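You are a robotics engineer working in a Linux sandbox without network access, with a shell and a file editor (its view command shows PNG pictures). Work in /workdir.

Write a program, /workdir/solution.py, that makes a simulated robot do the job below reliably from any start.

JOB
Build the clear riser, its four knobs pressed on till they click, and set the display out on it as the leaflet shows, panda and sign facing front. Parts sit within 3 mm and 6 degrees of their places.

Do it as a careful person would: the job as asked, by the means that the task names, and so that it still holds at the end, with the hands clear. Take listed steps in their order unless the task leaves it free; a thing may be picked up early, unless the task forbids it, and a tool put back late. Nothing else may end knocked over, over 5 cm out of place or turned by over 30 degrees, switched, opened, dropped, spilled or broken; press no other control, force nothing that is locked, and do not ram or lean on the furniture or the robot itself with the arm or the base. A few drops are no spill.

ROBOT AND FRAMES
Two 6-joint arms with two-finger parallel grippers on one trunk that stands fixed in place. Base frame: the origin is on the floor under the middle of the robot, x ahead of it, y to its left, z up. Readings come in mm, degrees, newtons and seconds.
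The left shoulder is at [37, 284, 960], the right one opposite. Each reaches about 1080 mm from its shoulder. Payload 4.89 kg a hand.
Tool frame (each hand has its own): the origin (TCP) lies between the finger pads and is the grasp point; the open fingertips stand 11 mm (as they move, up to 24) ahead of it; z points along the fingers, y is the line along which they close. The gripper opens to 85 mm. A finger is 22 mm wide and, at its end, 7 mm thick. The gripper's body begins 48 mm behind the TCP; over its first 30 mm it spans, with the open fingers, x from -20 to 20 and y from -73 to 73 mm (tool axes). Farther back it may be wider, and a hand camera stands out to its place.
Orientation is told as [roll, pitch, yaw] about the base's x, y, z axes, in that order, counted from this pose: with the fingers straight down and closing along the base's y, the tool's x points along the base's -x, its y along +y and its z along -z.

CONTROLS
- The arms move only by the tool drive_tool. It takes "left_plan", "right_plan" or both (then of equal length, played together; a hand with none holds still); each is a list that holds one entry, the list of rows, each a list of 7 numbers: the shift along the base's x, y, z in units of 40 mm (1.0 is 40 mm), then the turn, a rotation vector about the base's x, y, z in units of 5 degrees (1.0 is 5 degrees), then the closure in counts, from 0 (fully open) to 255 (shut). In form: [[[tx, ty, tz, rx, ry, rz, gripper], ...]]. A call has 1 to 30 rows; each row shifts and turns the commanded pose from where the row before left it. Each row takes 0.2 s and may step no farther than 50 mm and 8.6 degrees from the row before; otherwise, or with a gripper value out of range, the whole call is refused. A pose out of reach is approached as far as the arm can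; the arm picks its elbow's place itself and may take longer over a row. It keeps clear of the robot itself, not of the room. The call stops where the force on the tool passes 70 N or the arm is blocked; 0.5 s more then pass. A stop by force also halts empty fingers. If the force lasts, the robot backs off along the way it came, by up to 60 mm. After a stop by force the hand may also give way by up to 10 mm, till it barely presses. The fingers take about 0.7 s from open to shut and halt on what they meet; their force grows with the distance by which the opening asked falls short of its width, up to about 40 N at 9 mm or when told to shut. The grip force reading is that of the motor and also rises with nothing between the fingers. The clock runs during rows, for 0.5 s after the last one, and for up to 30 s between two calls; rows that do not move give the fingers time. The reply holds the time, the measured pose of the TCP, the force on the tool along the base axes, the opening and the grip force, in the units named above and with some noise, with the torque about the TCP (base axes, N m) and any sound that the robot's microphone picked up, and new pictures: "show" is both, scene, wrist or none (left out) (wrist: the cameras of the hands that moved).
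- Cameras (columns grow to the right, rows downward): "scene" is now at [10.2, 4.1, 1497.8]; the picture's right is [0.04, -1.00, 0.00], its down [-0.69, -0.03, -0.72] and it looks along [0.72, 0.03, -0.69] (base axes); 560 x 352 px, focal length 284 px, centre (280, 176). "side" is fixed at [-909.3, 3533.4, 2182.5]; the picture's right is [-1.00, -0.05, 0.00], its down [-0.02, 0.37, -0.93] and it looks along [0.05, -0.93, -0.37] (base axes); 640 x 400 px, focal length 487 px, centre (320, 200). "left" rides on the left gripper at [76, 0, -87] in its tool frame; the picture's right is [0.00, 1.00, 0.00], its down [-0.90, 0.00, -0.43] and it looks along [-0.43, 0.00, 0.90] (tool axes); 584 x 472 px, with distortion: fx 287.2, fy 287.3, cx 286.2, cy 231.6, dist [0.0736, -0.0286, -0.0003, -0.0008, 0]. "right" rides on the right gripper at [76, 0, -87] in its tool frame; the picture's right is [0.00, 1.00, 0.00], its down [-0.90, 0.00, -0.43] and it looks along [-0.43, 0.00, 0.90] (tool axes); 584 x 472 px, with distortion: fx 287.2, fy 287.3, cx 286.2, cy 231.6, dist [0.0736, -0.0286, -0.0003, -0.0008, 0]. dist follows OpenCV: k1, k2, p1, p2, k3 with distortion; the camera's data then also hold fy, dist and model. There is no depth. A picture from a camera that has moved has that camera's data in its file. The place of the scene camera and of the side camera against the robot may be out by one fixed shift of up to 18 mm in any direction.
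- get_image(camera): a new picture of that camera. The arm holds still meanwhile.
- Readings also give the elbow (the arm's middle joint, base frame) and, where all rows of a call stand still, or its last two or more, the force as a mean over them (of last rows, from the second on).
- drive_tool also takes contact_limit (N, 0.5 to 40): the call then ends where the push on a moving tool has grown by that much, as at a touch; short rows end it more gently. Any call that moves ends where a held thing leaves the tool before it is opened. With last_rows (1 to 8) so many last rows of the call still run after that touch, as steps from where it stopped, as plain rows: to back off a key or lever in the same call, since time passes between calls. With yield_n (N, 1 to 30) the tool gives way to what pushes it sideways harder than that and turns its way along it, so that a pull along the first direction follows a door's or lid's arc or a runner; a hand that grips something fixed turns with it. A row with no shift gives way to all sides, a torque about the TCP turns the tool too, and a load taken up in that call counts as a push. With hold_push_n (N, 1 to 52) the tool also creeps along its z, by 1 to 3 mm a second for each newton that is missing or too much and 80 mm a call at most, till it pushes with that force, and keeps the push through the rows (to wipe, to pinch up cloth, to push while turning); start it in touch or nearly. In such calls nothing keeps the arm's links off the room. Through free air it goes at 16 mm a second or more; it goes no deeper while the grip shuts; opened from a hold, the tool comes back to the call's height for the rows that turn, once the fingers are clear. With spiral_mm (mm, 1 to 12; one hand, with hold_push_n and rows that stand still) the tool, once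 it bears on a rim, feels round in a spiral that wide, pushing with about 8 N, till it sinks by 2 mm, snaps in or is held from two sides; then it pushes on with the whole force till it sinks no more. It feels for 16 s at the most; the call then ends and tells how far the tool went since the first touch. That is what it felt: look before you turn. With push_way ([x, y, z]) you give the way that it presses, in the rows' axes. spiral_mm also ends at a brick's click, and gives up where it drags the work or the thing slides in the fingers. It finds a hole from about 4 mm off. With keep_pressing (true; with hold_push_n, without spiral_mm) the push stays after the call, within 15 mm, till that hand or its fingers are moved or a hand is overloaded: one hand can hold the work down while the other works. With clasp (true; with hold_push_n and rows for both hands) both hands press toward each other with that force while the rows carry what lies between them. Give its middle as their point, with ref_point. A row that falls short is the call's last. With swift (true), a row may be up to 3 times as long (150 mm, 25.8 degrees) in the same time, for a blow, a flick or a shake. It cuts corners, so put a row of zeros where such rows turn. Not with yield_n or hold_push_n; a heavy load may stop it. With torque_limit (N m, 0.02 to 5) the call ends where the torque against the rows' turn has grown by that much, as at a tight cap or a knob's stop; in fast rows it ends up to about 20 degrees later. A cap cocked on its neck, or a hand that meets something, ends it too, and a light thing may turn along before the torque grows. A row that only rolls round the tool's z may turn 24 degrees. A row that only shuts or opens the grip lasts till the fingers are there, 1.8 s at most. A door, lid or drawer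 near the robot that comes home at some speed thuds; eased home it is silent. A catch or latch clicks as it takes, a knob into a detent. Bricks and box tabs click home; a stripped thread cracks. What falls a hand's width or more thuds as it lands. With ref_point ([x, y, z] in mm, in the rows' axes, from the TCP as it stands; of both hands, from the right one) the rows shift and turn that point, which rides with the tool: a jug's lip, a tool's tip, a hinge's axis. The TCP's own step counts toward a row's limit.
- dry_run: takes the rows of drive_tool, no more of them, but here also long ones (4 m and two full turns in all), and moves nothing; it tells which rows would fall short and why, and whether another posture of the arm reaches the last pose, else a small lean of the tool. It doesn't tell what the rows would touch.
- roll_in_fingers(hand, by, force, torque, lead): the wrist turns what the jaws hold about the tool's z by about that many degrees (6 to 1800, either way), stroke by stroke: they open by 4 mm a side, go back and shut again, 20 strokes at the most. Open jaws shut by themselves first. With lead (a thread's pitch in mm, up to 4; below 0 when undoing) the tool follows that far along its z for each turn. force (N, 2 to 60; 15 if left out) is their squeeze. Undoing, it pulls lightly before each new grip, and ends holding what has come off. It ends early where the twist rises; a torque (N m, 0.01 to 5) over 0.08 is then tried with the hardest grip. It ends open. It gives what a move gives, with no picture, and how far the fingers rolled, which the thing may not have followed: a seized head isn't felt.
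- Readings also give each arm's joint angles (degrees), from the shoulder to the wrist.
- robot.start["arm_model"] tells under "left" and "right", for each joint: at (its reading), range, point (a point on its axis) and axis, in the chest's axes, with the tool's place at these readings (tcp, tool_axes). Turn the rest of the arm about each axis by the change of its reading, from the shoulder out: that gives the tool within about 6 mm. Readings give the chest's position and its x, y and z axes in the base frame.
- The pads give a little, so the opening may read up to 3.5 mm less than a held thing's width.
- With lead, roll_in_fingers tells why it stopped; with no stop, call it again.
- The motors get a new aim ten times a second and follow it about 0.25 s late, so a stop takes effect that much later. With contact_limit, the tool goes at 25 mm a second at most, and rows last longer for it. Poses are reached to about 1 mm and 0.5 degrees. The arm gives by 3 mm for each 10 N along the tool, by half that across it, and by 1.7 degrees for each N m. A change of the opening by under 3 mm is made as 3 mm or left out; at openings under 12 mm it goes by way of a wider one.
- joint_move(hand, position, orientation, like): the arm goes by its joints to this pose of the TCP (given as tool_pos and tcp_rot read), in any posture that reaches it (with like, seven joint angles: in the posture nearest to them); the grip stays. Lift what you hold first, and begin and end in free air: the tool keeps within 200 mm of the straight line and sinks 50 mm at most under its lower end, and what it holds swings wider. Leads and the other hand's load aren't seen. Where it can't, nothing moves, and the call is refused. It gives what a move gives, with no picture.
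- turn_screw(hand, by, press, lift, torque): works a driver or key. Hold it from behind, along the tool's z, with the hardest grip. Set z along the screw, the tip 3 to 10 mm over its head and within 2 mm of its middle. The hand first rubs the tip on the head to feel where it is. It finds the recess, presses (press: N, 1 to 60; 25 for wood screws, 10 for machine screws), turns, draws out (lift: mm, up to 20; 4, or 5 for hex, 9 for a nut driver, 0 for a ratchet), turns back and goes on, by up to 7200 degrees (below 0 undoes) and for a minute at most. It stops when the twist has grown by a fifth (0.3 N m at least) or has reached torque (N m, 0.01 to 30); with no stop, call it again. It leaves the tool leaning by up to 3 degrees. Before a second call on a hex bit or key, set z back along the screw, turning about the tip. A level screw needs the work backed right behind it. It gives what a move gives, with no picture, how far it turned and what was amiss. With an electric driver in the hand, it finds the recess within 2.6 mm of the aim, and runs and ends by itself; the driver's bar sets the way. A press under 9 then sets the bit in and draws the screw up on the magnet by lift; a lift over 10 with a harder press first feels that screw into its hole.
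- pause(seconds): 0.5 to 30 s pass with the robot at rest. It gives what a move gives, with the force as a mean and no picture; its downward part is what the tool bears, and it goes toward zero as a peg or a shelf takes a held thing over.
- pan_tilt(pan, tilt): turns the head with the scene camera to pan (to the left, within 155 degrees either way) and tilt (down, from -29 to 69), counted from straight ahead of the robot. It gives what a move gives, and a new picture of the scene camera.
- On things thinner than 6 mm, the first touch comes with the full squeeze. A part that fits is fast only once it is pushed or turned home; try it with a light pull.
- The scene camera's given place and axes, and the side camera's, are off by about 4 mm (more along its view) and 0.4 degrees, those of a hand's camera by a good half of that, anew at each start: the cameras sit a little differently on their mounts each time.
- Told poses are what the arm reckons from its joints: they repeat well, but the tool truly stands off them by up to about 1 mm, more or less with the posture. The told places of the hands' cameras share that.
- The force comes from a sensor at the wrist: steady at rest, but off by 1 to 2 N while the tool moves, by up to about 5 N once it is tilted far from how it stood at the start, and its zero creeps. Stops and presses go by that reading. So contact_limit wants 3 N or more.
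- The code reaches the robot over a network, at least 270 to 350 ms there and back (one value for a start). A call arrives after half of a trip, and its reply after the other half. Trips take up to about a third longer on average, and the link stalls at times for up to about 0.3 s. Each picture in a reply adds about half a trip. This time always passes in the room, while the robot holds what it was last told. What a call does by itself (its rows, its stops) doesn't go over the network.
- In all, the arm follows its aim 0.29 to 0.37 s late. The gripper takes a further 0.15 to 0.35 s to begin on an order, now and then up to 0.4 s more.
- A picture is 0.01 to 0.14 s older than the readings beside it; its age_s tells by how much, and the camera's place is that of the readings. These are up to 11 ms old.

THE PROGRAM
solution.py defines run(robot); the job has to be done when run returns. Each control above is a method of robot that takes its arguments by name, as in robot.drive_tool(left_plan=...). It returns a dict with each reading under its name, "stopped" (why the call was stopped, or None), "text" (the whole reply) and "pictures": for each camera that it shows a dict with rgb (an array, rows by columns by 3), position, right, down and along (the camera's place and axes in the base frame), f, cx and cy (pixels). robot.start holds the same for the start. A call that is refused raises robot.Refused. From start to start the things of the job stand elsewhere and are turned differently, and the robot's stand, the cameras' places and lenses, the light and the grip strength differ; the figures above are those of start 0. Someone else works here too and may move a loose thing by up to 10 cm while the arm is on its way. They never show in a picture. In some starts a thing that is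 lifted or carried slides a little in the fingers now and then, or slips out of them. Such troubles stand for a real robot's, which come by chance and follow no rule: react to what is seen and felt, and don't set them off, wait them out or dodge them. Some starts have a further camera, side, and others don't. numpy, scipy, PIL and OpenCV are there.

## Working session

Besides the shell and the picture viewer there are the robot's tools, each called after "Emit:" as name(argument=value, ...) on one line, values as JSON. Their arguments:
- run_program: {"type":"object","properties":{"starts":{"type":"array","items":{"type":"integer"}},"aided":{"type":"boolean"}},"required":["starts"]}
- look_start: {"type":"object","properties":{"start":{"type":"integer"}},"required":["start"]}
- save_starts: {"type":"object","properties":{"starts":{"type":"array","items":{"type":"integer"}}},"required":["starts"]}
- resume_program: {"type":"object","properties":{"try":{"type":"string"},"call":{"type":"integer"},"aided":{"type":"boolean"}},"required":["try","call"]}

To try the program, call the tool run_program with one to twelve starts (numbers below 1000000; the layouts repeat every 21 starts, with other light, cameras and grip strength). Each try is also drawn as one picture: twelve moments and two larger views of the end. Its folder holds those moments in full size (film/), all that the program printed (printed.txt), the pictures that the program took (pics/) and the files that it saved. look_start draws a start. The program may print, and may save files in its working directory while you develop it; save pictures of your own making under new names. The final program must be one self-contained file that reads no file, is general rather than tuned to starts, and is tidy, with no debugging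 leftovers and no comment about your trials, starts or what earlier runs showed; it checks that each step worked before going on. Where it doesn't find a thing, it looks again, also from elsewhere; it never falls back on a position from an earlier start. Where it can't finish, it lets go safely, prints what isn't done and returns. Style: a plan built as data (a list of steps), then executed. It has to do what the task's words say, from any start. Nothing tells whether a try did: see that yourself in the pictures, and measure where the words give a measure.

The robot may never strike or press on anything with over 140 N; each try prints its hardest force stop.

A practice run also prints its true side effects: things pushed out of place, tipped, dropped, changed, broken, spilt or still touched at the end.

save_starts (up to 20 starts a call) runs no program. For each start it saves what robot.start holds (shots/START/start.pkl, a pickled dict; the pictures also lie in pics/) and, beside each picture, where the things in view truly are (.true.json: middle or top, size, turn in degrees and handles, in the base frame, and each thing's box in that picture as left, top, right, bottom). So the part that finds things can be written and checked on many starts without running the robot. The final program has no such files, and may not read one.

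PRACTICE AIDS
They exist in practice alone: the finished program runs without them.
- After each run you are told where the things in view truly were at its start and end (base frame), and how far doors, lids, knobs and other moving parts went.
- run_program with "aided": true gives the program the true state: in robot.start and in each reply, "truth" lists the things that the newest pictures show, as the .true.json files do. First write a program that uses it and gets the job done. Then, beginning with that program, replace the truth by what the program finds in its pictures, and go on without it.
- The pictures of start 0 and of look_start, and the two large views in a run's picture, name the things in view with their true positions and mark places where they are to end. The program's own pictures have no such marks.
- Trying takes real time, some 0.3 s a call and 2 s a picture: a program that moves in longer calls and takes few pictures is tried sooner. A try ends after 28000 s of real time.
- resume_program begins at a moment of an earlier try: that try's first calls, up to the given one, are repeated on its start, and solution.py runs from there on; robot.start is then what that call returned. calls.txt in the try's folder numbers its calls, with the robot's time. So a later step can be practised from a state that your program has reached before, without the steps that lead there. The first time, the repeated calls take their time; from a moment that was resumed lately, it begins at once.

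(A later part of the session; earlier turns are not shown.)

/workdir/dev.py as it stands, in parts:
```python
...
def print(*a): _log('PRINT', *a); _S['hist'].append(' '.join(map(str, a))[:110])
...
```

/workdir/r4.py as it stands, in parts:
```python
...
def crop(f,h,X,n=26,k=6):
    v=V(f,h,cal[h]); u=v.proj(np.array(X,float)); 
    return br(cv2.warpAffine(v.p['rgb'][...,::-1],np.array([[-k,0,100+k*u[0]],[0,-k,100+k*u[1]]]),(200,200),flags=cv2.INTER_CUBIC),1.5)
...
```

```bash
cd /workdir && cat src/g_job.py
```

```text
# ------------------------------------------------------------------------------------- the job

OVERVIEW = {1: [(620, 480, 0), (830, 420, -8), (700, 150, -3)],
            -1: [(720, -450, -3), (830, -200, -8), (620, -80, 0)]}
# Where along the deck the camera looks, from how far, and the tool's yaw and pitch.
CALIBRATION = [(110, 260, -70, 0), (110, 185, -40, 8), (-80, 185, -40, -8), (-80, 260, 20, 0),
               (-80, 185, 70, 8), (110, 185, 70, -8), (110, 260, 130, 0), (20, 200, 140, -12)]
HIGH = TABLE + 170                              # the fingers pass over any loose thing from here
PEGS = ["post", *[f"{colour} tin" for colour in SOCKETS]]     # these can stick in their holes
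# Aims at a hole and then, in two rings, around it.
FEELERS = [radius * about(Z, angle)[:3, 0] for radius, count in ((0, 1), (1.4, 6), (2.7, 12))
           for angle in np.arange(count) * 360 / count]


class Job:
    """The robot's skills, and what it knows."""

    def __init__(self, robot):
        self.hands = {1: Hand(robot, "left", 1), -1: Hand(robot, "right", -1)}
        self.scene, self.first_views = Scene(), []
        self.placed, self.clicked = {}, set()

    # ---- moving about

    def travel(self, hand, goal, gap=25):
        """Bring the hand, with what it holds, over the goal and clear of everything."""
        body = np.vstack([gripper_skin(round(opening)) for opening in (hand.opening, hand.asked)])
        if hand.held:
            load = thing_skin(hand.held.shape)
            body = np.vstack([body, np.c_[apply(inverse(hand.grasp), load[:, :3]), load[:, 3]]])
        carried = self.scene.riders(hand.held) if hand.held else []
        relief = Relief([thing for thing in self.scene.things if thing not in carried])
        path = relief.route(hand.side, hand.tool, goal, body, gap)
        hand.go(path[:2] + path[3::2] + path[-1:], 20 if hand.held else 49)

    def park(self, hand):
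        rest = tool_pose((630, 520 * hand.side, 1060), (0, 0, 0))
        if length(place_of(hand.tool) - place_of(rest)) > 10:
            self.travel(hand, rest)

    def use(self, side):
        """The hand of this side, once the other one is out of its way."""
        self.park(self.hands[-side])
        return self.hands[side]

    def view_from(self, hand, pose):
        self.travel(hand, pose)
        return hand.look()

    def overview(self, side):
        hand = self.use(side)
        return [self.view_from(hand, tool_pose((x, y, 1080), (0, pitch, 0)))
                for x, y, pitch in OVERVIEW[side]]

    def look_around(self, point, distance, pitch, yaws):
        """Views of a point from several sides."""
        busy = [side for side, hand in self.hands.items() if hand.held]
        hand = self.use(busy[0] if busy else 1 if point[1] > 0 else -1)
        if not busy:
            hand.asked = OPEN
        return [self.view_from(hand, vantage(point, distance, (0, pitch, yaw))) for yaw in yaws]

    # ---- finding things

    def survey(self):
        views = self.first_views = []
        for side, hand in self.hands.items():
            views += self.overview(side)
            hand.lens.grey = balance(views[-3:])
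        self.scene.sides = ConvexHull(table_outline(views)).equations
        self.scene.things = [Thing(kind, frame(), lost=True) for kind in INVENTORY]
        for thing in self.scene.things:
            thing.lost = not self.scene.discover(thing, views)

    def list_parts(self):
        """Add the posts, which stand in their rack, and the sign, which stands in its holder."""
        rack, holder = self.scene.one("rack"), self.scene.one("sign in holder")
        front = 0 if holder.pose[0, 1] > 0 else 180
        self.scene.things += [Thing("sign", holder.pose @ level(0, 0, 6, front), holder, 12)]
        self.scene.things += [Thing("post", rack.pose @ level(x, y, 5), rack, 13)
                              for x, y in RACK_HOLES]

    def lookouts(self, last):
        """Ever more views in which to search, each with how far from the last place to do so."""
        if self.scene.inland(last) > -50:
            yield self.look_around(last, 330, -5, (-60, 0, 60)), 220
        yield self.overview(1) + self.overview(-1), np.inf
        for y, x in product((-420, -140, 140, 420), (700, 950)):
            yield self.look_around(np.array([x, y, TABLE]), 330, -10, (-100, 100)), np.inf
        while not any(hand.held for hand in self.hands.values()) and self.tow(last):
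            yield self.look_around(last, 330, -5, (-60, 0, 60)), 220

    def search(self, thing):
        """Look for a lost thing: on the seats that it may still be on, around where it was,
        and then all over the table."""
        before, last, mistaken = thing.pose, thing.centre * (1, 1, 0) + TABLE * Z, []
        for hand in self.hands.values():
            if hand.tool[2, 3] < HIGH:
                self.travel(hand, raised(hand.tool, HIGH - hand.tool[2, 3]))
        for seat in thing.seats:
            near = length(place_of(seat.pose)[:2] - last[:2]) < 100
            if near and (seat.rim or thing.kind not in PORTABLE or thing.kind in FLOORS):
                seat.receive(thing)
                if self.inspect(thing):
                    return
        for views, within in self.lookouts(last):
            for _ in range(3):
                if not self.scene.discover(thing, views, thing.shape.rests, last, within, mistaken):
                    break
                mistaken.append(thing.centre)
                if self.examine(thing):
                    thing.turn_toward(before)
                    return
        raise Failure(f"the {thing.kind} is nowhere to be seen")

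    def inspect(self, thing):
        """Whether close views show the thing on its seat, or aslant in the mouth of it."""
        views = self.look_around(thing.centre, 190 + thing.shape.radius / 2, -15, (-50, 50))
        if thing.on:
            self.see(thing.on, *views)
        if not self.sits(thing, views) and thing.kind in PEGS:
            thing.lost = not self.scene.stuck(thing, views)
        return not thing.lost

    def examine(self, thing):
        """Whether close views from all round show the thing; they tell how it rests."""
        thing.lost = False
        stance = (170, 0) if thing.kind == "post" else (min(130 + 2 * thing.shape.radius, 330), -18)
        views = self.look_around(thing.centre, *stance, (-120, -40, 40, 120))
        built = self.scene.one("deck").on is thing      # then too little of its colour shows
        thing.lost = not (self.scene.confirm if built else self.scene.identify)(thing, views)
        return not thing.lost

    def sits(self, thing, views):
        """Whether the views show the thing on the seat that it was given."""
        seat = thing.pose
        thing.lost = not self.scene.confirm(thing, views)
        if thing.rim and thing.kind != "deck":
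            thing.pose = seat
        return not thing.lost

    def see(self, thing, *views):
        """Update the pose of a thing that should be in the views."""
        if not self.scene.confirm(thing, views):
            thing.lose()
            raise Setback(f"the {thing.kind} is not where it was")

    def glance(self, hand, thing):
        """Update the pose of what is under the hand, from higher up if too little of it shows."""
        here, view = hand.tool, hand.look()
        if not [self.scene.confirm(body, [view]) for body in thing.stack][-1]:
            view = self.view_from(hand, raised(here, 110))
            self.see(thing.stack[-1], view)
            self.travel(hand, here, 16)
        return view

    def look_about(self, point):
        """Check that the things on the table around a point still stand where they did."""
        views = self.look_around(point, 330, -5, (-60, 0, 60))
        for thing in self.scene.without():
            near = not (thing.on or thing.measured) and length(thing.centre - point) < 170
            if near and not self.scene.confirm(thing, views):
                thing.lose()

    def look_at_ends(self, thing, hand):
        ends = apply(thing.pose, [(-110, 20, 20), (110, 20, 20)])
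        return [self.view_from(hand, vantage(end, 270, (0, -5, 0))) for end in ends]

    def measure(self, side=1):
        """Fix the pose of the plinth, along with all that is set in it."""
        plinth = self.scene.one("plinth")
        views = self.look_at_ends(self.scene.one("deck") if self.scene.one("deck").on else plinth,
                                  self.use(side))
        self.see(plinth, *views)
        plinth.measured = True
        return views

    def calibrate(self, side):
        deck, hand = self.scene.one("deck"), self.use(side)
        middle = deck.centre * (1, 1, 0) + TABLE * Z
        poses = [vantage(middle + side * along * Y, far, (0, pitch, -side * yaw))
                 for along, far, yaw, pitch in CALIBRATION]
        views = [self.view_from(hand, pose) for pose in poses]
        self.scene.sharpen(deck, views, (12, 8, 5))
        if calibrate(deck, views, self.scene.without(deck)) < 1000:
            hand.lens.error = np.zeros(7)
            deck.lose()
            raise Setback("the pictures of the deck disagree")

    def review(self):
        """Go over the first pictures again, now that the cameras are known better."""
        for view in self.first_views:
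            view.correct()
        for thing in self.scene.without(self.scene.one("deck")):
            if thing.on is None:
                self.scene.confirm(thing, self.first_views)

    # ---- taking, carrying and setting down

    def plan(self, thing, goal, start=None):
        """The best move of a thing to the goal, from where it is or from another pose."""
        others = self.scene.without(*self.scene.riders(thing))
        if start is not None:
            thing = Thing(thing.kind, start)
        hollow = thing.kind == "plinth"     # the fingers reach into its sockets
        before = Relief(others + self.scene.riders(thing)[hollow:])
        return choose_move(thing, goal, before, Relief(others), handles(thing.kind, thing.rest))

    def take(self, thing, move):
        hand = self.use(move.side)
        hand.asked, planned = move.opening, thing.pose
        self.travel(hand, planned @ move.grasp)
        seen = thing.stack[-1]
        if seen.kind != "post":             # a lying post hardly shows from here
            self.glance(hand, thing)
        if not close(thing.pose, planned, 12):
            if thing.loose:                 # it may also have been tipped over
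                self.examine(thing)
            raise Setback(f"the {thing.kind} has moved")
        grip = thing.pose @ move.grasp
        thing.misses += 1
        if hand.lower(grip, limit=6) > 2.5:
            self.look_about(thing.centre)
            thing.lose()
            raise Setback(f"the fingers met something above the {thing.kind}")
        hand.move_fingers(move.handle.width - move.handle.squeeze)
        if abs(hand.opening - move.handle.width) > min(move.handle.squeeze - 1.3, 3.5):
            hand.move_fingers(move.opening)
            self.travel(hand, hand.tool)
            thing.lose()
            raise Setback(f"the fingers did not close on the {thing.kind} as they should")
        miss = inverse(grip) @ hand.tool
        hand.grasp = move.grasp @ frame(place_of(miss) * (1, 0, 1))
        hand.held, hand.handle, hand.tries = thing, move.handle, 0
        if seen.kind == "sign in holder":
            seen.kind = "holder"
        thing.seats = [thing.seat]
        thing.attach(None)
        thing.rim, thing.measured, thing.misses = 0, False, 0
        return hand

    def release(self, hand):
        hand.held, width = None, hand.opening
        hand.move_fingers(width + hand.handle.gap)
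        if hand.opening < width + 2.5:
            hand.move_fingers(width + hand.handle.gap + 4)
        self.travel(hand, hand.tool)

    def insert(self, hand, goal, rim):
        """Lower the held thing into its hole or onto its peg, feeling round for it if need be."""
        def height():
            return hand.tool[2, 3] - (goal @ hand.grasp)[2, 3]

        def sink(offset):
            hand.lower(frame(offset) @ goal @ hand.grasp, rim + 8)
            if height() > 3 and hand.press(8) < 5 and height() > 1:     # it is on its way in
                hand.lower(raised(hand.tool, -height()), rim)
            return height() < 3

        if sink(FEELERS[0]):
            return
        # It has missed, or it has slid down in the fingers: a touch beside the seat tells which.
        hand.rise(rim + 6)
        beside = frame(6 * hand.tool[:3, 1] + rim * Z) @ goal
        slid = max(hand.lower(beside @ hand.grasp, 45), 0)
        hand.grasp = raised(hand.grasp, slid)
        for offset in FEELERS:
            hand.rise(max(rim - height(), 0) + 5)
            if sink(offset):
                return
        raise Setback(f"the {hand.held.kind} does not go down into its place")

    def set_down(self, hand, seat):
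        """Bring the held thing to the seat, let go of it there and look at it."""
        thing = self.use(hand.side).held
        if seat.rim or not close(thing.pose, seat.pose, 8):     # else it is only slid into place
            self.travel(hand, seat.pose @ hand.grasp, np.clip(hand.slack() + 5, 18, 52))
            if thing.kind == "deck":
                best_fit(thing, raised(thing.pose, [0, -6, -12, -18]), [hand.look()], [])
                hand.grasp = inverse(thing.pose) @ hand.tool
            elif seat.base:
                self.glance(hand, seat.base)
        hand.clicked = False
        if seat.rim:
            self.insert(hand, seat.pose, seat.rim)
        else:
            hand.lower(raised(seat.pose @ hand.grasp, hand.handle.hover), 10)
        if hand.clicked:
            self.clicked.add(thing)
        seat.receive(thing)
        self.release(hand)
        if not self.check(hand, thing):
            raise Setback(f"the {thing.kind} is not where it was put")

    def check(self, hand, thing):
        """Whether a thing that the hand has just let go of is where it should be."""
        if thing.on is None:
            return self.examine(thing)
        if thing.kind == "deck":
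            seat, views = thing.seat, self.look_at_ends(thing, hand)
            thing.lost = not best_fit(thing, raised(thing.pose, [0, 6, 12]), views, [])
            if seat.holds(thing):
                seat.receive(thing)
        elif thing.kind == "sign":
            view = self.view_from(hand, vantage(thing.centre, 190, (0, -20, 0)))
            if self.sits(thing, [view]):
                read_sign(thing, view)
        else:
            self.sits(thing, [self.glance(hand, thing.on)])
        return not thing.lost

    def deliver(self, hand):
        """Set the held thing down: on its goal or, after two tries, back where it came from;
        failing that too, on whatever is under it."""
        thing, choice = hand.held, hand.tries // 2
        hand.tries += 1
        if choice < len(thing.seats):
            self.set_down(hand, thing.seats[choice])
            return
        height = apply(thing.pose, thing.shape.points)[:, 2].min() - TABLE
        hand.lower(raised(hand.tool, -height))
        self.release(hand)
        thing.lost = True

    def carry(self, thing, move, seat):
        hand = self.take(thing, move)
        thing.seats.insert(0, Seat(seat.base, seat.place @ move.spin, seat.rim))
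        self.deliver(hand)

    def transfer(self, thing, seat):
        """Move the thing to the seat if that can be done at once, else to a spot on the way.
        A thing that has fallen over is first stood up, if it can stand."""
        fallen = thing.rest != "upright" and thing.shape.rests[0] == "upright"
        if thing.kind == "sign" and thing.pose[2, 1] > 0.5:     # face down, it goes in backwards
            seat = Seat(seat.base, seat.place @ about(Z, 180), seat.rim)
        move = None if fallen else self.plan(thing, seat.pose)
        if move and thing.kind == "deck":
            self.measure(move.side)
        if move:
            self.carry(thing, move, seat)
        elif not self.relay(thing, None if fallen else seat.pose):
            self.clear_around(thing)

    def relay(self, thing, goal=None, reserved=()):
        """Carry the thing to a free spot on the table, if there is one from which it can get to
        the goal or, without one, onto its feet. Tells whether there was."""
        near = thing.centre if goal is None else place_of(goal)
        spots = list(islice(self.scene.free_spots(thing, near, reserved), 10))
        rests = [rest for rest in thing.shape.rests if rest in ("upright", *LYING)]
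        for rest, spot, yaw in product(rests[:1] if thing.rest == "upright" else rests,
                                       spots, (-90, 0, 90, 180)):
            seat = Seat(None, level(*spot, yaw) @ thing.shape.resting(rest))
            move = self.plan(thing, seat.pose)
            goals = level(*spot, [-90, 0, 90, 180]) if goal is None else [goal]
            if move and any(self.plan(thing, onward, seat.pose) for onward in goals):
                self.carry(thing, move, seat)
                return True
        return False

    # ---- making room

    def clear(self, blockers, room):
        """Carry one of the blockers out of the room that a thing needs; tells whether it could."""
        return any(self.relay(blocker, reserved=room) for blocker in blockers)

    def clear_around(self, thing):
        """Make room for the fingers: move the nearest loose thing, the riser, or this thing."""
        gaps = {other: length(other.centre - thing.centre) - other.shape.radius - thing.shape.radius
                for other in self.scene.without(thing) if other.loose}
        near = [other for other in sorted(gaps, key=gaps.get) if gaps[other] < 45]
        shifts = np.linspace(-1, 1, 7) * (thing.shape.radius + 30)
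        around = level(*grid(shifts, shifts, 0)) @ thing.pose
        if self.clear(near, [Thing(thing.kind, pose) for pose in around]):
            return
        if thing.on is None and self.tow(thing.centre):
            return
        way = self.scene.way_out(thing)
        if way is None:
            raise Failure(f"there is no way to get at the {thing.kind}")
        self.draw(thing, 18 * way)
        self.examine(thing)

    def tow(self, point):
        """If the point is close behind the riser, do the next thing toward sliding that forward:
        take out a tin from beside its handle, or slide it. Tells whether anything was done."""
        plinth = self.scene.one("plinth")
        aside, behind, _ = apply(inverse(plinth.pose), [point])[0]
        spare = self.scene.inland(place_of(plinth.pose) * X) - 120
        if not (self.scene.one("deck").on and spare > 30 and abs(aside) < 290 and 0 < behind < 250):
            return False
        goals = plinth.pose @ level(0, [-spare], 0)
        tins = [tin for tin in map(self.scene.one, ("orange tin", "blue tin")) if tin.on is plinth]
        if tins:
            return self.clear(tins, [Thing("plinth", goals[0])])
        self.slide(plinth, goals, np.zeros(1))
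        self.measure()
        return True

    def draw(self, thing, shift):
        hand = self.touch(thing)
        hand.drag(shift)
        thing.pose = frame(shift) @ thing.pose
        self.travel(hand, hand.tool)

    def touch(self, thing):
        """Set the shut fingertips of a hand on top of the thing."""
        relief = Relief(self.scene.without(thing))
        move = choose_move(thing, thing.pose, relief, relief, [top_of(thing.kind, thing.rest)])
        if move is None:
            raise Failure(f"there is no way to reach the {thing.kind}")
        hand = self.use(move.side)
        hand.asked, hand.clicked = 0, False
        self.travel(hand, thing.pose @ move.grasp)
        if thing.rim:
            self.glance(hand, thing.on)
        if abs(hand.lower(raised(thing.pose @ move.grasp, -8), 16) - 8) > (4 if thing.rim else 7.5):
            thing.lose()
            raise Setback(f"the fingertips do not bear on the {thing.kind}")
        return hand

    def slide(self, thing, goals, costs):
        """Drag the thing over the table to the cheapest goal, or clear one thing from its way."""
        share = np.linspace(0, 1, 25)
        index, bulge_x, bulge_y = grid(range(len(goals)), (0, -40, 40), (0, -50, 50, -100, 100))
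        places = np.linspace(place_of(thing.pose), place_of(goals[index]), 25, axis=1)
        places += np.c_[bulge_x, bulge_y, 0 * index][:, None] * np.sin(np.pi * share)[:, None]
        yaws = yaw_of(thing.pose) + np.outer(wrap(yaw_of(goals[index]) - yaw_of(thing.pose)), share)
        paths = frame(places) @ about(Z, yaws)
        others, blocked = self.scene.in_the_way(thing, paths[:, 2:], 7)
        movable = np.array([other.loose for other in others])
        cost = costs[index] + np.hypot(bulge_x, bulge_y) / 60 + blocked @ np.where(movable, 3, 100)
        cost += 0.7 * self.scene.in_the_way(thing, paths[:, -1:], 25)[1].sum(1)
        best = cost.argmin()
        path, blockers = paths[best], list(compress(others, blocked[best] & movable))
        if blocked[best].any():
            room = [Thing(thing.kind, pose) for pose in path[::3]]
            if (blocked[best] & ~movable).any() or not self.clear(blockers, room):
                raise Failure(f"there is no room to slide the {thing.kind}")
            return
        move = self.plan(thing, path[-1])
        if move is None:
            raise Failure(f"there is no way to take the {thing.kind}")
        hand = self.take(thing, move)
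        thing.seats = []
        drift = place_of(thing.pose) - place_of(path[0])
        hand.go(frame(np.outer(1 - share, drift))[1:] @ path[1:] @ hand.grasp, 12)
        self.release(hand)
        thing.pose = level(*thing.pose[:2, 3], TABLE, yaw_of(thing.pose))
        self.see(thing, self.view_from(hand, raised(hand.tool, 70)))

    # ---- the steps; those that return False have done a part of their work and are called again

    def park_deck(self):
        deck = self.scene.one("deck")
        yaw = -90 if deck.pose[0, 1] > 0 else 90
        spare = self.scene.inland(place_of(deck.pose) * X) - (30 if yaw < 0 else 42)
        if abs(spare) < 6 and abs(yaw_of(deck.pose) - yaw) < 2.5:
            return True
        sideways = np.arange(-60, 61, 20)
        self.slide(deck, level(deck.pose[0, 3] - spare, deck.pose[1, 3] + sideways, TABLE, yaw),
                   abs(sideways) / 40)
        return False

    def draw_plinth(self):
        plinth, deck = self.scene.one("plinth"), self.scene.one("deck")
        x = deck.pose[0, 3] + (182 if deck.pose[0, 1] > 0 else 165)
        ys = np.arange(-60, 141, 10)
        self.slide(plinth, level(x, ys, TABLE, -90), ((ys - 55) / 55) ** 2)
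        return bool(abs(plinth.pose[0, 3] - x) < 10 and abs(yaw_of(plinth.pose) + 90) < 5)

    def look_ahead(self, steps):
        """Bring forward any part that those set up before it would keep the hands from."""
        standing = [self.scene.one(kind) for kind in ("plinth", "rack", "leaflet")]
        now = Relief(standing)
        for kind, base, place, _ in (step.details for step in steps):
            then = Relief(standing)
            for thing in self.scene.all(kind):
                if thing.loose and grasp_cost(thing, then) > grasp_cost(thing, now) + 12:
                    if not self.relay(thing, reserved=[thing, *standing]):
                        self.clear_around(thing)
                    return False
            under = next(thing for thing in standing if thing.kind == base)
            standing.append(Thing(kind, under.pose @ level(*place)))
        return True

    def put(self, kind, base, place, rim):
        seat = Seat(self.scene.one(base), level(*place), rim)
        taken = [thing for key, thing in self.placed.items() if key != (kind, place)]
        thing = min((thing for thing in self.scene.all(kind) if thing not in taken),
                    key=lambda thing: length(thing.centre - place_of(seat.pose)))
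        if seat.holds(thing):
            self.placed[kind, place], thing.measured = thing, True
            return True
        miss = place_of(seat.pose) - place_of(thing.pose)
        if thing.on is seat.base and thing.rest == "upright" and kind == "truffle":
            thing.misses += 1           # the dish leaves no room to take hold of it again
            self.draw(thing, miss)
            self.inspect(thing)
        else:
            self.transfer(thing, seat)
        return False

    def press_knob(self, kind, base, place, rim):
        if not self.put(kind, base, place, rim):
            return False
        knob = self.placed[kind, place]
        if knob in self.clicked:
            return True
        hand = self.touch(knob)
        for force in (20, 35, 50):
            reached = hand.press(force, 2)
            if hand.clicked:
                break
        self.travel(hand, hand.tool)
        if not hand.clicked and reached < 46:
            raise Setback("the knob has not clicked")
        return True

    def check_posts(self, steps):
        """Look at the posts again, for a jolt may unseat one, and put right any that need it."""
        if not all(self.inspect(post) for post in self.scene.all("post")):
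            raise Setback("a post has left its hole")
        return all(step.action(self, *step.details) for step in steps)

    def look_over(self, steps):
        """Look at everything on the deck again, and go through these steps once more."""
        views = self.measure(1 if self.hands[1].tool[1, 3] < 400 else -1)
        for thing in self.scene.riders(self.scene.one("deck"))[1:]:
            self.see(thing, *views)
        return all(step.action(self, *step.details) for step in steps)

    def finish(self):
        for hand in self.hands.values():
            self.park(hand)

    # ---- keeping at it

    def recover(self):
        """Find again what is lost, and set down what is still held."""
        for thing in self.scene.things:
            if thing.lost:
                self.search(thing)
        for hand in self.hands.values():
            if hand.held:
                self.deliver(hand)

    def attempt(self, step):
        for _ in range(30):
            try:
                self.recover()
                if step.action(self, *step.details) is not False:
                    return
            except Setback as setback:
                print(f"{step.title}: {setback}; trying again")
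        raise Failure("too many attempts")

    def give_up(self):
        """Put back what is held and move the hands clear."""
        for hand in self.hands.values():
            hand.tries = max(hand.tries, 2)
            while hand.held and hand.tries < 8:
                with suppress(Setback, Failure):
                    self.deliver(hand)
        with suppress(Setback, Failure):
            self.finish()


@dataclass(frozen=True)
class Step:
    title: str
    action: object
    details: tuple = ()


def put(title, kind, base, at, height, rim=0):
    return Step(title, Job.put, (kind, base, (*at, height), rim))


POST_FOOT = 7
LOOSE_KNOB = POST_FOOT + SHOULDER + DECK_TOP + 1.4
POSTS = [put(f"stand post {n} in the plinth", "post", "plinth", at, POST_FOOT, rim=13)
         for n, at in enumerate(POST_HOLES, 1)]
FRONT_ROW = [
    put("stand the sign in its slot", "sign", "plinth", SLOT, PLINTH_TOP, rim=12),
    *[put(f"set the {colour} tin in its socket", f"{colour} tin", "plinth", at, 6, rim=14)
      for colour, at in SOCKETS.items()],
]
DECK = put("lay the deck on the posts", "deck", "plinth", (0, 35.5), POST_FOOT + SHOULDER, rim=15)
KNOBS = [put(f"set knob {n} on its post", "knob", "plinth", at, LOOSE_KNOB, rim=8.5)
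         for n, at in enumerate(POST_HOLES, 1)]
DISPLAY = [
    *[put(f"set the {kind} on its mark", kind, "deck", MARKS[kind], DECK_TOP)
      for kind in ("green tub", "red tub", "dish", "panda")],
    *[put(f"lay truffle {n} in the dish", "truffle", "dish", (0, y), DISH_FLOOR)
      for n, y in enumerate((0, 29, -29), 1)],
]
PLAN = [
    Step("find the parts", Job.survey),
    Step("count the posts and the sign", Job.list_parts),
    Step("calibrate the right camera", Job.calibrate, (-1,)),
    Step("calibrate the left camera", Job.calibrate, (1,)),
    Step("place the parts more exactly", Job.review),
    Step("slide the deck to the table's edge", Job.park_deck),
    Step("draw the plinth within reach", Job.draw_plinth),
    Step("bring forward what the riser would shut off", Job.look_ahead,
         (POSTS + FRONT_ROW + [DECK] + KNOBS + DISPLAY,)),
    Step("measure the plinth", Job.measure),
    *POSTS,
    *FRONT_ROW,
    Step("check that the posts stand straight", Job.check_posts, (POSTS,)),
    DECK,
    *KNOBS,
    *[Step(f"press knob {n} till it clicks", Job.press_knob, step.details)
      for n, step in enumerate(KNOBS, 1)],
    Step("measure the riser", Job.measure),
    *DISPLAY,
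    Step("look the display over", Job.look_over, (FRONT_ROW + DISPLAY,)),
    Step("move the hands clear", Job.finish),
]


def run(robot):
    job = Job(robot)
    for index, step in enumerate(PLAN):
        try:
            job.attempt(step)
        except Failure as failure:
            job.give_up()
            print(f"Stopped: {failure}. Not done:", "; ".join(step.title for step in PLAN[index:]))
            return
    print("The riser is built and the display is set out.")
```

View /workdir/runs/054_start175/film.png

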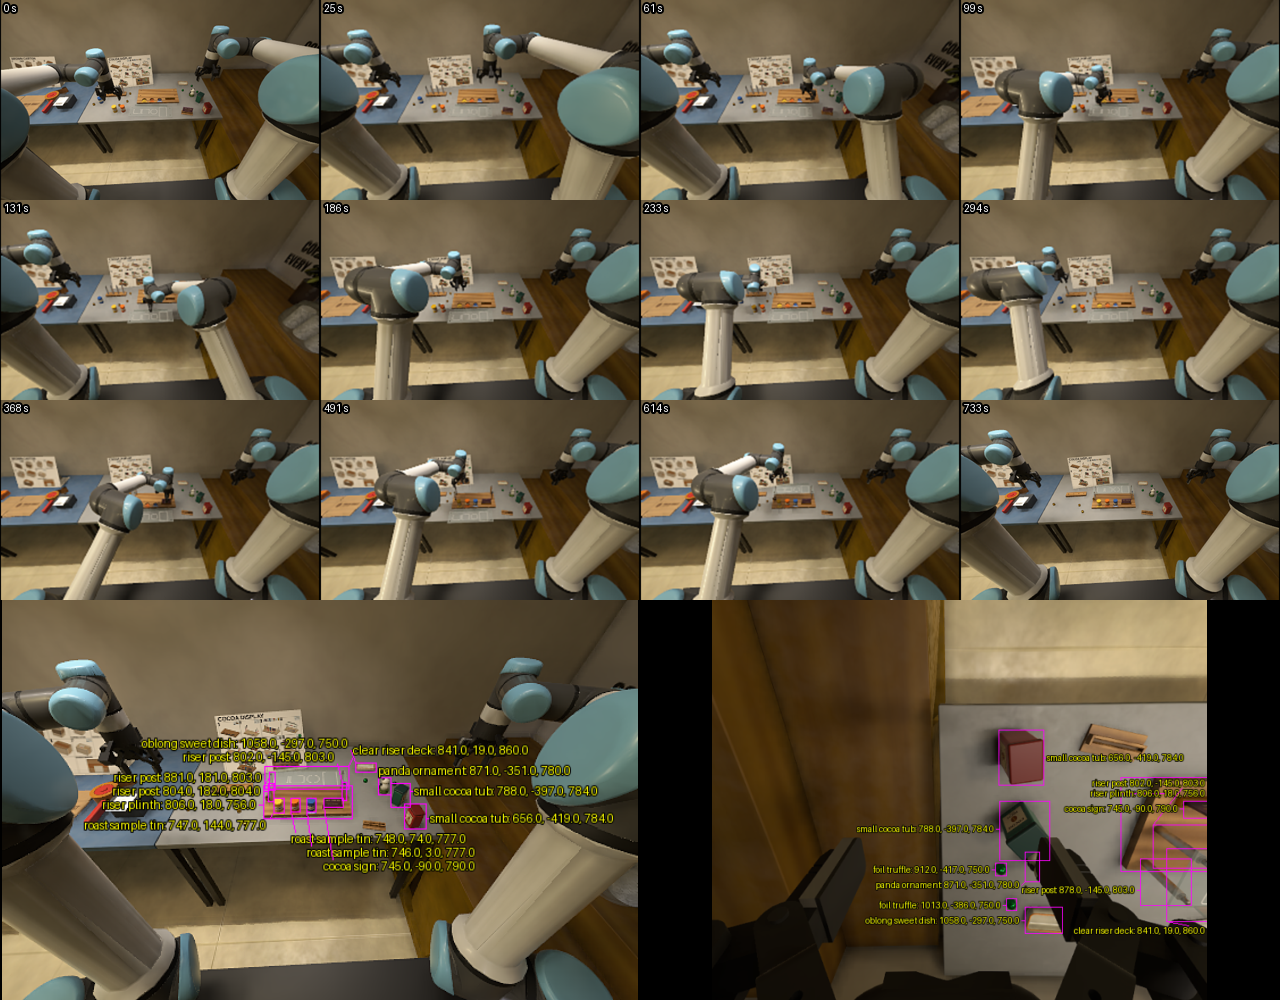

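```bash
cd /workdir && cat > grade054.py <<'EOF'
import numpy as np
R={
146:dict(p=(806,31,-89),posts=[(806,-132),(802,194),(882,-132),(878,195)],deck=(841,32),g=(838,143),r=(838,73),panda=(840,2),dish=(840,-71),tr=[(841,-72)],sign=(748,-80)),
167:dict(p=(802,28,-90),posts=[(799,-135),(798,191),(876,-135),(874,192)],deck=(836,28),g=(833,141),r=(834,71),panda=(834,0),dish=(833,-74),tr=[(862,-75)],sign=(742,-81)),
170:dict(p=(805,-51,-90),posts=[(802,-214),(802,112),(878,-214),(878,112)],deck=(839,-51),g=(837,61),r=(837,-7),panda=(838,-79),dish=(836,-154),tr=[(866,-154),(807,-155),(837,-153)]),
171:dict(p=(806,-36,-89),posts=[(807,-199),(800,126),(883,-198),(876,128)],deck=(842,-35),g=(836,76),r=(839,8),panda=(840,-65),dish=(840,-139),tr=[(840,-139),(869,-139),(812,-141)]),
172:dict(p=(801,133,-89),posts=[(802,-30),(796,297),(877,-28),(871,298)],deck=(836,134),g=(832,245),r=(832,178),panda=(833,105),dish=(835,31),tr=[(835,30)],sign=(743,21)),
173:dict(p=(801,-51,-90),posts=[(799,-215),(797,112),(875,-214),(873,112)],deck=(835,-51),g=(833,62),r=(832,-7),panda=(832,-79),dish=(833,-154),tr=[(861,-154),(832,-153),(805,-153)]),
174:dict(p=(807,-8,-90),posts=[(805,-171),(804,155),(881,-171),(880,155)],deck=(842,-8),g=(840,104),r=(840,35),panda=(840,-37),dish=(840,-111),tr=[(868,-110),(840,-111),(811,-111)]),
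176:dict(p=(803,49,-90),posts=[(800,-114),(801,212),(877,-114),(877,212)],deck=(838,49),g=(836,161),r=(835,92),panda=(836,21),dish=(835,-54),tr=[],sign=(743,-61)),
177:dict(p=(806,133,-89),posts=[(806,-30),(800,295),(882,-29),(876,297)],deck=(841,133),g=(837,246),r=(837,178),panda=(839,107),dish=(840,29),tr=[(841,29)],sign=(748,23)),
178:dict(p=(804,-42,-90),posts=[(800,-204),(802,122),(876,-205),(878,121)],deck=(839,-42),g=(836,70),r=(837,1),panda=(837,-70),dish=(836,-145),tr=[(807,-144),(836,-144),(865,-144)]),
179:dict(p=(804,12,-89),posts=[(805,-151),(799,175),(881,-149),(874,176)],deck=(839,13),g=(834,124),r=(837,56),panda=(838,-16),dish=(838,-91),tr=[(839,-92),(808,-93)],sign=(746,-99)),
}
for s,d in R.items():
    P=np.array(d['posts'],float); ey=(P[1]+P[3]-P[0]-P[2]); ey/=np.linalg.norm(ey); ex=np.array([ey[1],-ey[0]])
    o=np.array(d['deck'],float)
    out=[]
    for k,(a,b) in dict(g=(-3.1,112),r=(-3.1,43),panda=(-3.1,-28.1),dish=(-3.1,-103.2)).items():
        out.append(f"{k} {np.linalg.norm(np.array(d[k])-(o+a*ex+b*ey)):.1f}")
    for t in d['tr']:
        out.append(f"tr {min(np.linalg.norm(np.array(t)-(np.array(d['dish'])+a*ex)) for a in (0,29,-29)):.1f}")
    print(s,*out,sep='  ')
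EOF
python grade054.py; python -c "
from PIL import Image
print(Image.open('runs/054_start170/film.png').size)"
```

```text
146  g 1.8  r 2.1  panda 2.6  dish 0.9  tr 1.4
167  g 1.2  r 1.3  panda 1.0  dish 1.3  tr 1.1
170  g 1.1  r 1.5  panda 2.1  dish 0.2  tr 1.0  tr 1.0  tr 1.4
171  g 1.0  r 1.0  panda 1.9  dish 1.4  tr 0.0  tr 0.6  tr 1.7
172  g 1.5  r 1.1  panda 0.9  dish 0.3  tr 1.0
173  g 2.1  r 1.1  panda 0.1  dish 0.5  tr 1.0  tr 1.4  tr 1.5
174  g 1.4  r 1.2  panda 1.3  dish 0.8  tr 1.4  tr 0.0  tr 0.1
176  g 0.9  r 0.0  panda 1.1  dish 0.3
177  g 1.6  r 2.1  panda 2.2  dish 0.8  tr 1.0
178  g 0.6  r 0.8  panda 1.3  dish 0.8  tr 0.8  tr 1.0  tr 1.2
179  g 1.0  r 2.0  panda 1.8  dish 0.8  tr 1.4  tr 1.7
(1280, 1000)
```

```bash
cd /workdir && python - <<'EOF'
from PIL import Image, ImageDraw
S=[146,167,170,171,172,173,174,176,177,178,179,175]
W=Image.new('RGB',(4*400,3*300))
for i,s in enumerate(S):
    im=Image.open(f'runs/054_start{s}/film.png').convert('RGB')
    # last small moment (no labels)
    c=im.crop((960+105,400+65,960+205,400+140)).resize((400,300),Image.LANCZOS)
    ImageDraw.Draw(c).text((4,4),str(s),fill=(255,255,0))
    W.paste(c,(400*(i%4),300*(i//4)))
W.save('v/end054.png')
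EOF
sed -n 1,400p src/d_space.py
```

```text
# ------------------------------------------------------------------------ reach and free space

DOWN = frame(rotation=np.diag([-1.0, 1, -1]))


def tool_pose(position, angles):
    return frame(position, Rotation.from_euler("xyz", angles, degrees=True).as_matrix()) @ DOWN


def posture(side, tools):
    """For poses of the left (1) or right (-1) tool: the reach that the arm has to spare,
    the roll of its last joint, and the level direction in which it points."""
    mirror = np.array([1, side, 1])
    x, z = tools[..., :3, 0] * mirror, tools[..., :3, 2] * mirror
    wrist = place_of(tools) * mirror - 242 * z - (60, 420, 960)
    pan = np.arctan2(wrist[..., 1], wrist[..., 0]) + np.arcsin(134 / length(wrist[..., :2]))
    ahead = np.stack([np.cos(pan), np.sin(pan), 0 * pan], -1)
    link = np.cross(z, np.cross(Z, ahead))
    link /= length(link)[..., None]
    spare = 817 - np.sqrt(length(wrist - 100 * link) ** 2 - 134 ** 2)
    roll = np.degrees(np.arctan2(-(x * np.cross(link, z)).sum(-1), -(x * link).sum(-1)))
    return spare, roll, ahead * mirror


def within_reach(side, tools):
    """The poses, drawn toward the shoulder where the arm would not get there."""
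    for _ in range(2):
        spare, _, ahead = posture(side, tools)
        tools = frame(ahead * np.minimum(spare - 4, 0)[..., None]) @ tools
    return tools


def blend(side, start, goal):
    """Closely spaced tool poses from start to goal that turn the way the wrist can."""
    ends = []
    for pose in (start, goal):
        angles = Rotation.from_matrix((pose @ DOWN)[:3, :3]).as_euler("xyz", degrees=True)
        ahead = posture(side, pose)[2]
        pan = np.degrees(np.arctan2(ahead[1], ahead[0]))
        ends.append(np.r_[place_of(pose), angles[:2], pan + wrap(angles[2] - pan)])
    change = ends[1] - ends[0]
    rows = int(np.ceil(max(length(change[:3]) / 24, length(change[3:]) / 7, 1)))
    values = np.linspace(*ends, 4 * rows + 1)
    return tool_pose(values[:, :3], values[:, 3:])


def skin(parts, spacing, margin=0):
    """Points all over the parts; a fourth column holds the margin to be kept around each."""
    dense = np.vstack([part.points for part in parts] + [part.surface(3000)[0] for part in parts])
    points = dense[np.unique((dense / spacing).round(), axis=0, return_index=True)[1]]
    return np.c_[points, np.full(len(points), margin)]


@cache
def gripper_skin(opening):
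    fingers = finger_parts(opening)
    corners = np.vstack([part.points * (across, 1, 1) for part in fingers[:4] for across in (0, 1)])
    return np.vstack([np.pad(corners, ((0, 0), (0, 1))), skin(fingers[:4], 6),
                      skin(fingers[4:] + [PALM], 13, 2), skin(WRIST, 22, 6),
                      skin([FOREARM], 45, 12)])


@cache
def thing_skin(shape):
    return skin(shape.parts, np.clip(shape.radius / 5, 6, 16))


class Relief:
    """The height of the things over each millimetre of the table, widened by even margins."""
    CORNER, SIZE, UNIT = np.array([450, -800]), np.array([850, 1700]), 0.01

    def __init__(self, things):
        self.heights = np.zeros((15, *self.SIZE), np.uint16)
        for part in [part.moved(thing.pose) for thing in things for part in thing.shape.parts
                     if part.role not in ("print", "line")]:
            corners = self.cells(part.points)
            low, high = corners.min(0), corners.max(0) + 1
            inside = np.zeros(high - low, np.uint8)
            cv2.fillConvexPoly(inside, cv2.convexHull(corners - low)[..., ::-1].copy(), 1)
            cells = np.argwhere(inside) + low
            roofs = part.planes[part.planes[:, 2] > 0.1]
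            top = (-((cells + self.CORNER) @ roofs[:, :2].T + roofs[:, 3]) / roofs[:, 2]).min(-1)
            top = (top.clip(max=part.points[:, 2].max()) - TABLE).clip(0, 600) / self.UNIT
            where = (0, *cells.T)
            self.heights[where] = np.maximum(self.heights[where], top.round())
        cross = cv2.getStructuringElement(cv2.MORPH_CROSS, (3, 3))
        for narrow, wide in zip(self.heights, self.heights[1:]):
            wide[:] = cv2.dilate(cv2.dilate(narrow, cross), square(3))

    def cells(self, points):
        return np.clip(points[..., :2] - self.CORNER + 0.5, 0, self.SIZE - 1).astype(np.int32)

    def room(self, points, floor=TABLE):
        """How far the points are, seen from above, from anything that is higher than the floor."""
        free = np.uint8(TABLE + self.UNIT * self.heights[0] <= floor)
        x, y = np.moveaxis(self.cells(points), -1, 0)
        return cv2.distanceTransform(free, cv2.DIST_L2, 3)[x, y]

    def overlap(self, poses, body, margin):
        """How far a body in each of these poses would have to rise to clear everything."""
        widths, rises = (body[:, 3].astype(int) + margin) // 2, []
        for batch in np.array_split(poses, len(poses) // 100 + 1):
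            world = apply(batch, body[:, :3])
            x, y = np.moveaxis(self.cells(world), -1, 0)
            rises.append((TABLE + self.UNIT * self.heights[widths, x, y] - world[..., 2]).max(-1))
        return np.concatenate(rises)

    def crowding(self, poses, body):
        """A cost for the poses that grows as the room around the body shrinks."""
        cost, free = np.full(len(poses), np.inf), np.arange(len(poses))
        for margin, price in ((0, 9), (2, 2), (4, 0.7), (6, 0.25), (10, 0)):
            free = free[self.overlap(poses[free], body, margin) < -0.4]
            cost[free] = price
        return cost

    def route(self, side, start, goal, body, gap):
        """Poses that lead straight up from start and then, `gap` above all things, over goal."""
        poses = blend(side, start, goal)
        poses[:, 2, 3] = min(start[2, 3], goal[2, 3])
        for _ in range(2):
            rise = self.overlap(poses, body, 14) + gap
            rise[-1] = max(rise[-1], goal[2, 3] - poses[-1, 2, 3])
            rise[0] = max(rise[0], start[2, 3] - poses[0, 2, 3])
            apart = abs(np.subtract.outer(*[np.arange(len(poses))] * 2))
            heights = (poses[:, 2, 3] + rise.clip(min=0) - 8 * (apart - 4).clip(min=0)).max(1)
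            poses[:, 2, 3] = heights
            poses = within_reach(side, poses)
        return [poses[0], *poses[::4]]


# -------------------------------------------------------------------------------------- grasps

@dataclass(frozen=True)
class Handle:
    """Two opposite faces of a thing that the fingers can pinch."""
    width: float
    depths: tuple           # heights for the fingers' lowest corner, the best first
    azimuths: tuple = (0,)  # at 0 the fingers close along the thing's y
    at: tuple = (0, 0)
    shifts: tuple = (0,)    # along the faces
    squeeze: float = 12     # by how much the opening asked falls short of the width
    gap: float = 7          # by how much the fingers open to let go
    lean: float = 55        # the most that the tool may lean along the faces
    hover: float = 0        # how far over its seat the thing is let go, where the fingers lack room
    cost: float = 0
    rest: str = "upright"   # how the thing rests in the frame that all this is given in


HANDLES = {
    "plinth": [Handle(36.5, (8.5,), (90, 270), (-20, -60), lean=15),
               Handle(36.5, (8.5,), (90, 270), (-90, -60), lean=15, cost=1),
               Handle(15, (21.5,), (0, 180), SLOT, (0, -25, 25), cost=8)],
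    "deck": [Handle(4, (DECK_TOP + 1.2,), (0, 180), (0, 55.5), lean=25)],
    "post": [Handle(15, (50, 60, 70))],
    "sign": [Handle(4, (18, 30), (0, 180))],
    "knob": [Handle(19.8, (2, 4), squeeze=3)],
    "dish": [Handle(55.6, (1.5, 5), (90,), shifts=(0, -15, 15), squeeze=4),
             Handle(3, (DISH_FLOOR + 2,), (90, 270), (26, 0), (0, -15, 15), gap=5, cost=6),
             Handle(3, (DISH_FLOOR + 2,), (0, 180), (0, 49.3), gap=5, cost=9)],
    "panda": [Handle(49, (10.5,), (30, 210), (2, -3.4), lean=30),       # across a leg and its back
              Handle(49, (10.5,), (150, 330), (-2, -3.4), lean=30),
              Handle(43, (23, 34), (90, 270))],
    "truffle": [Handle(21.4, (3,), squeeze=2.5),
                Handle(21.4, (3,), squeeze=2.5, hover=7.5, cost=2)],
    **{f"{colour} tin": [Handle(36.4, (17, 26, 36))] for colour in SOCKETS},
    **{f"{colour} tub": [Handle(46, (44, 48, 60), (0,), shifts=(0, -16, 16), squeeze=6),
                         Handle(57.6, (44, 48, 60), (90,), shifts=(0, -11, 11), squeeze=6)]
       for colour in ("green", "red")},
}


@cache
def handles(kind, rest):
    """The usual handles of an upright thing; else those across its middle, as it lies."""
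    if rest == "upright":
        return HANDLES[kind]
    body = apply(SHAPES[kind].resting(rest), skin(SHAPES[kind].parts, 0.3)[:, :3])
    height = body[:, 2].max()
    depths = (0.5 if height < 10 else 1.2, *[depth for depth in (8, 20) if depth < height / 2 - 4])
    found = []
    for azimuths, (along, across) in {(0, 180): body.T[:2], (90, 270): body.T[1::-1]}.items():
        width, slack = np.ptp(across[abs(along) < 11]), max(np.ptp(along) / 2 - 40, 2)
        if width < OPEN - 4:
            found.append(Handle(width, depths, azimuths, shifts=(0, -slack, slack), rest=rest,
                                squeeze=HANDLES[kind][0].squeeze + 1))
    return found


@cache
def top_of(kind, rest):
    """Where the shut fingertips can bear on the middle of a thing."""
    body = apply(SHAPES[kind].resting(rest), skin(SHAPES[kind].parts, 1)[:, :3])
    height = body[length(body[:, :2]) < 8, 2].max()
    azimuths = (0,) if rest == "upright" else tuple(range(0, 360, 45))
    return Handle(0, (height,), azimuths, shifts=(0, 5), rest=rest)


@cache
def grasps(shape, handle):
    """Tool poses in the thing's frame, one row for each turn after which the thing looks the
    same again, and a cost for each column."""
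    leans = np.arange(-handle.lean, handle.lean + 1, 5)
    azimuth, depth, shift, lean, centred = grid(handle.azimuths, handle.depths, handle.shifts,
                                                leans, (0, 1))
    corner = -11 * np.clip(lean / 35, -1, 1) * (1 - centred)
    height = depth + (11 - abs(corner)) * abs(np.sin(np.radians(lean)))
    poses = (inverse(shape.resting(handle.rest)) @ level(*handle.at, height, azimuth)
             @ level(shift, 0, 0) @ about(Y, lean) @ DOWN
             @ level(-corner, 0, -fingertip(handle.width)))
    rank = (depth[:, None] == handle.depths).argmax(1)
    cost = handle.cost + 1.5 * rank + 2 * (shift != 0) + 3 * centred
    keep = (centred == 0) | (abs(lean) >= 35) & (handle.width > 0)
    knuckles = skin(finger_parts(handle.width - 3)[4:] + [PALM], 5)[:, :3]
    keep[keep] = [not any(solid.contains(apply(pose, knuckles)).any() for solid in shape.solids)
                  for pose in poses[keep]]
    return about(Z, np.arange(0, 360, shape.repeat))[:, None] @ poses[keep], cost[keep]


def effort(side, tools, relief, opening):
    """A cost for working at each of the tool poses, infinite where the arm cannot."""
    spare, roll, _ = posture(side, raised(tools, 20))
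    lean = tilt_of(tools @ DOWN)
    cost = (lean / 22) ** 2 + (roll / 125) ** 4 + ((25 - spare).clip(min=0) / 10) ** 2
    cost += 1.5 * (-tools[..., 2, 0]).clip(min=0) + 30 * tools[..., 2, 1] ** 2
    possible = (spare > 3) & (abs(roll) < 169) & (lean < 58) & (abs(tools[..., 2, 1]) < 0.3)
    cost[possible] += relief.crowding(tools[possible], gripper_skin(round(opening)))
    return np.where(possible, cost, np.inf), roll


@dataclass
class Move:
    """A way to take a thing and to bring it to a goal."""
    cost: float
    side: int
    handle: Handle
    opening: float
    grasp: np.ndarray       # the tool's pose in the thing's frame
    spin: np.ndarray        # which of the goal's equal turns the thing ends in


def choose_move(thing, goal, before, after, choices):
    """The cheapest move, given the relief when it is taken and when it is let go; or None.
    For a thing that the fingers keep missing, the choice is varied."""
    moves = []
    for side, handle in product((1, -1), choices):
        poses, cost = grasps(thing.shape, handle)
        cost = cost + np.random.default_rng(thing.misses).random(len(cost)) * (thing.misses > 1) * 4
        leave, last_roll = effort(side, raised(goal, handle.hover) @ poses, after,
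                                  min(handle.width + handle.gap, OPEN))
        if np.isinf(leave).all():
            continue
        useful = np.isfinite(leave).any(0)
        poses, cost, leave, last_roll = (a[..., useful, :, :] if a.ndim > 2 else a[..., useful]
                                         for a in (poses, cost, leave, last_roll))
        for gap, price in ((15, 0), (handle.gap, 3)):
            opening = min(handle.width + gap, OPEN)
            take, first_roll = effort(side, thing.pose @ poses, before, opening)
            total = take[:, None] + leave + abs(first_roll[:, None] - last_roll) / 150 + cost
            first, last, column = np.unravel_index(total.argmin(), total.shape)
            moves.append(Move(total.min() + price, side, handle, opening, poses[first, column],
                              poses[last, column] @ inverse(poses[first, column])))
            if total.min() < 6:
                break
    return min((move for move in moves if np.isfinite(move.cost)), key=lambda move: move.cost,
               default=None)


def grasp_cost(thing, relief):
    """How awkward it is to take the thing where it is; infinite if it cannot be taken."""
    move = choose_move(thing, thing.pose, relief, relief, handles(thing.kind, thing.rest))
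    return move.cost if move else np.inf
```

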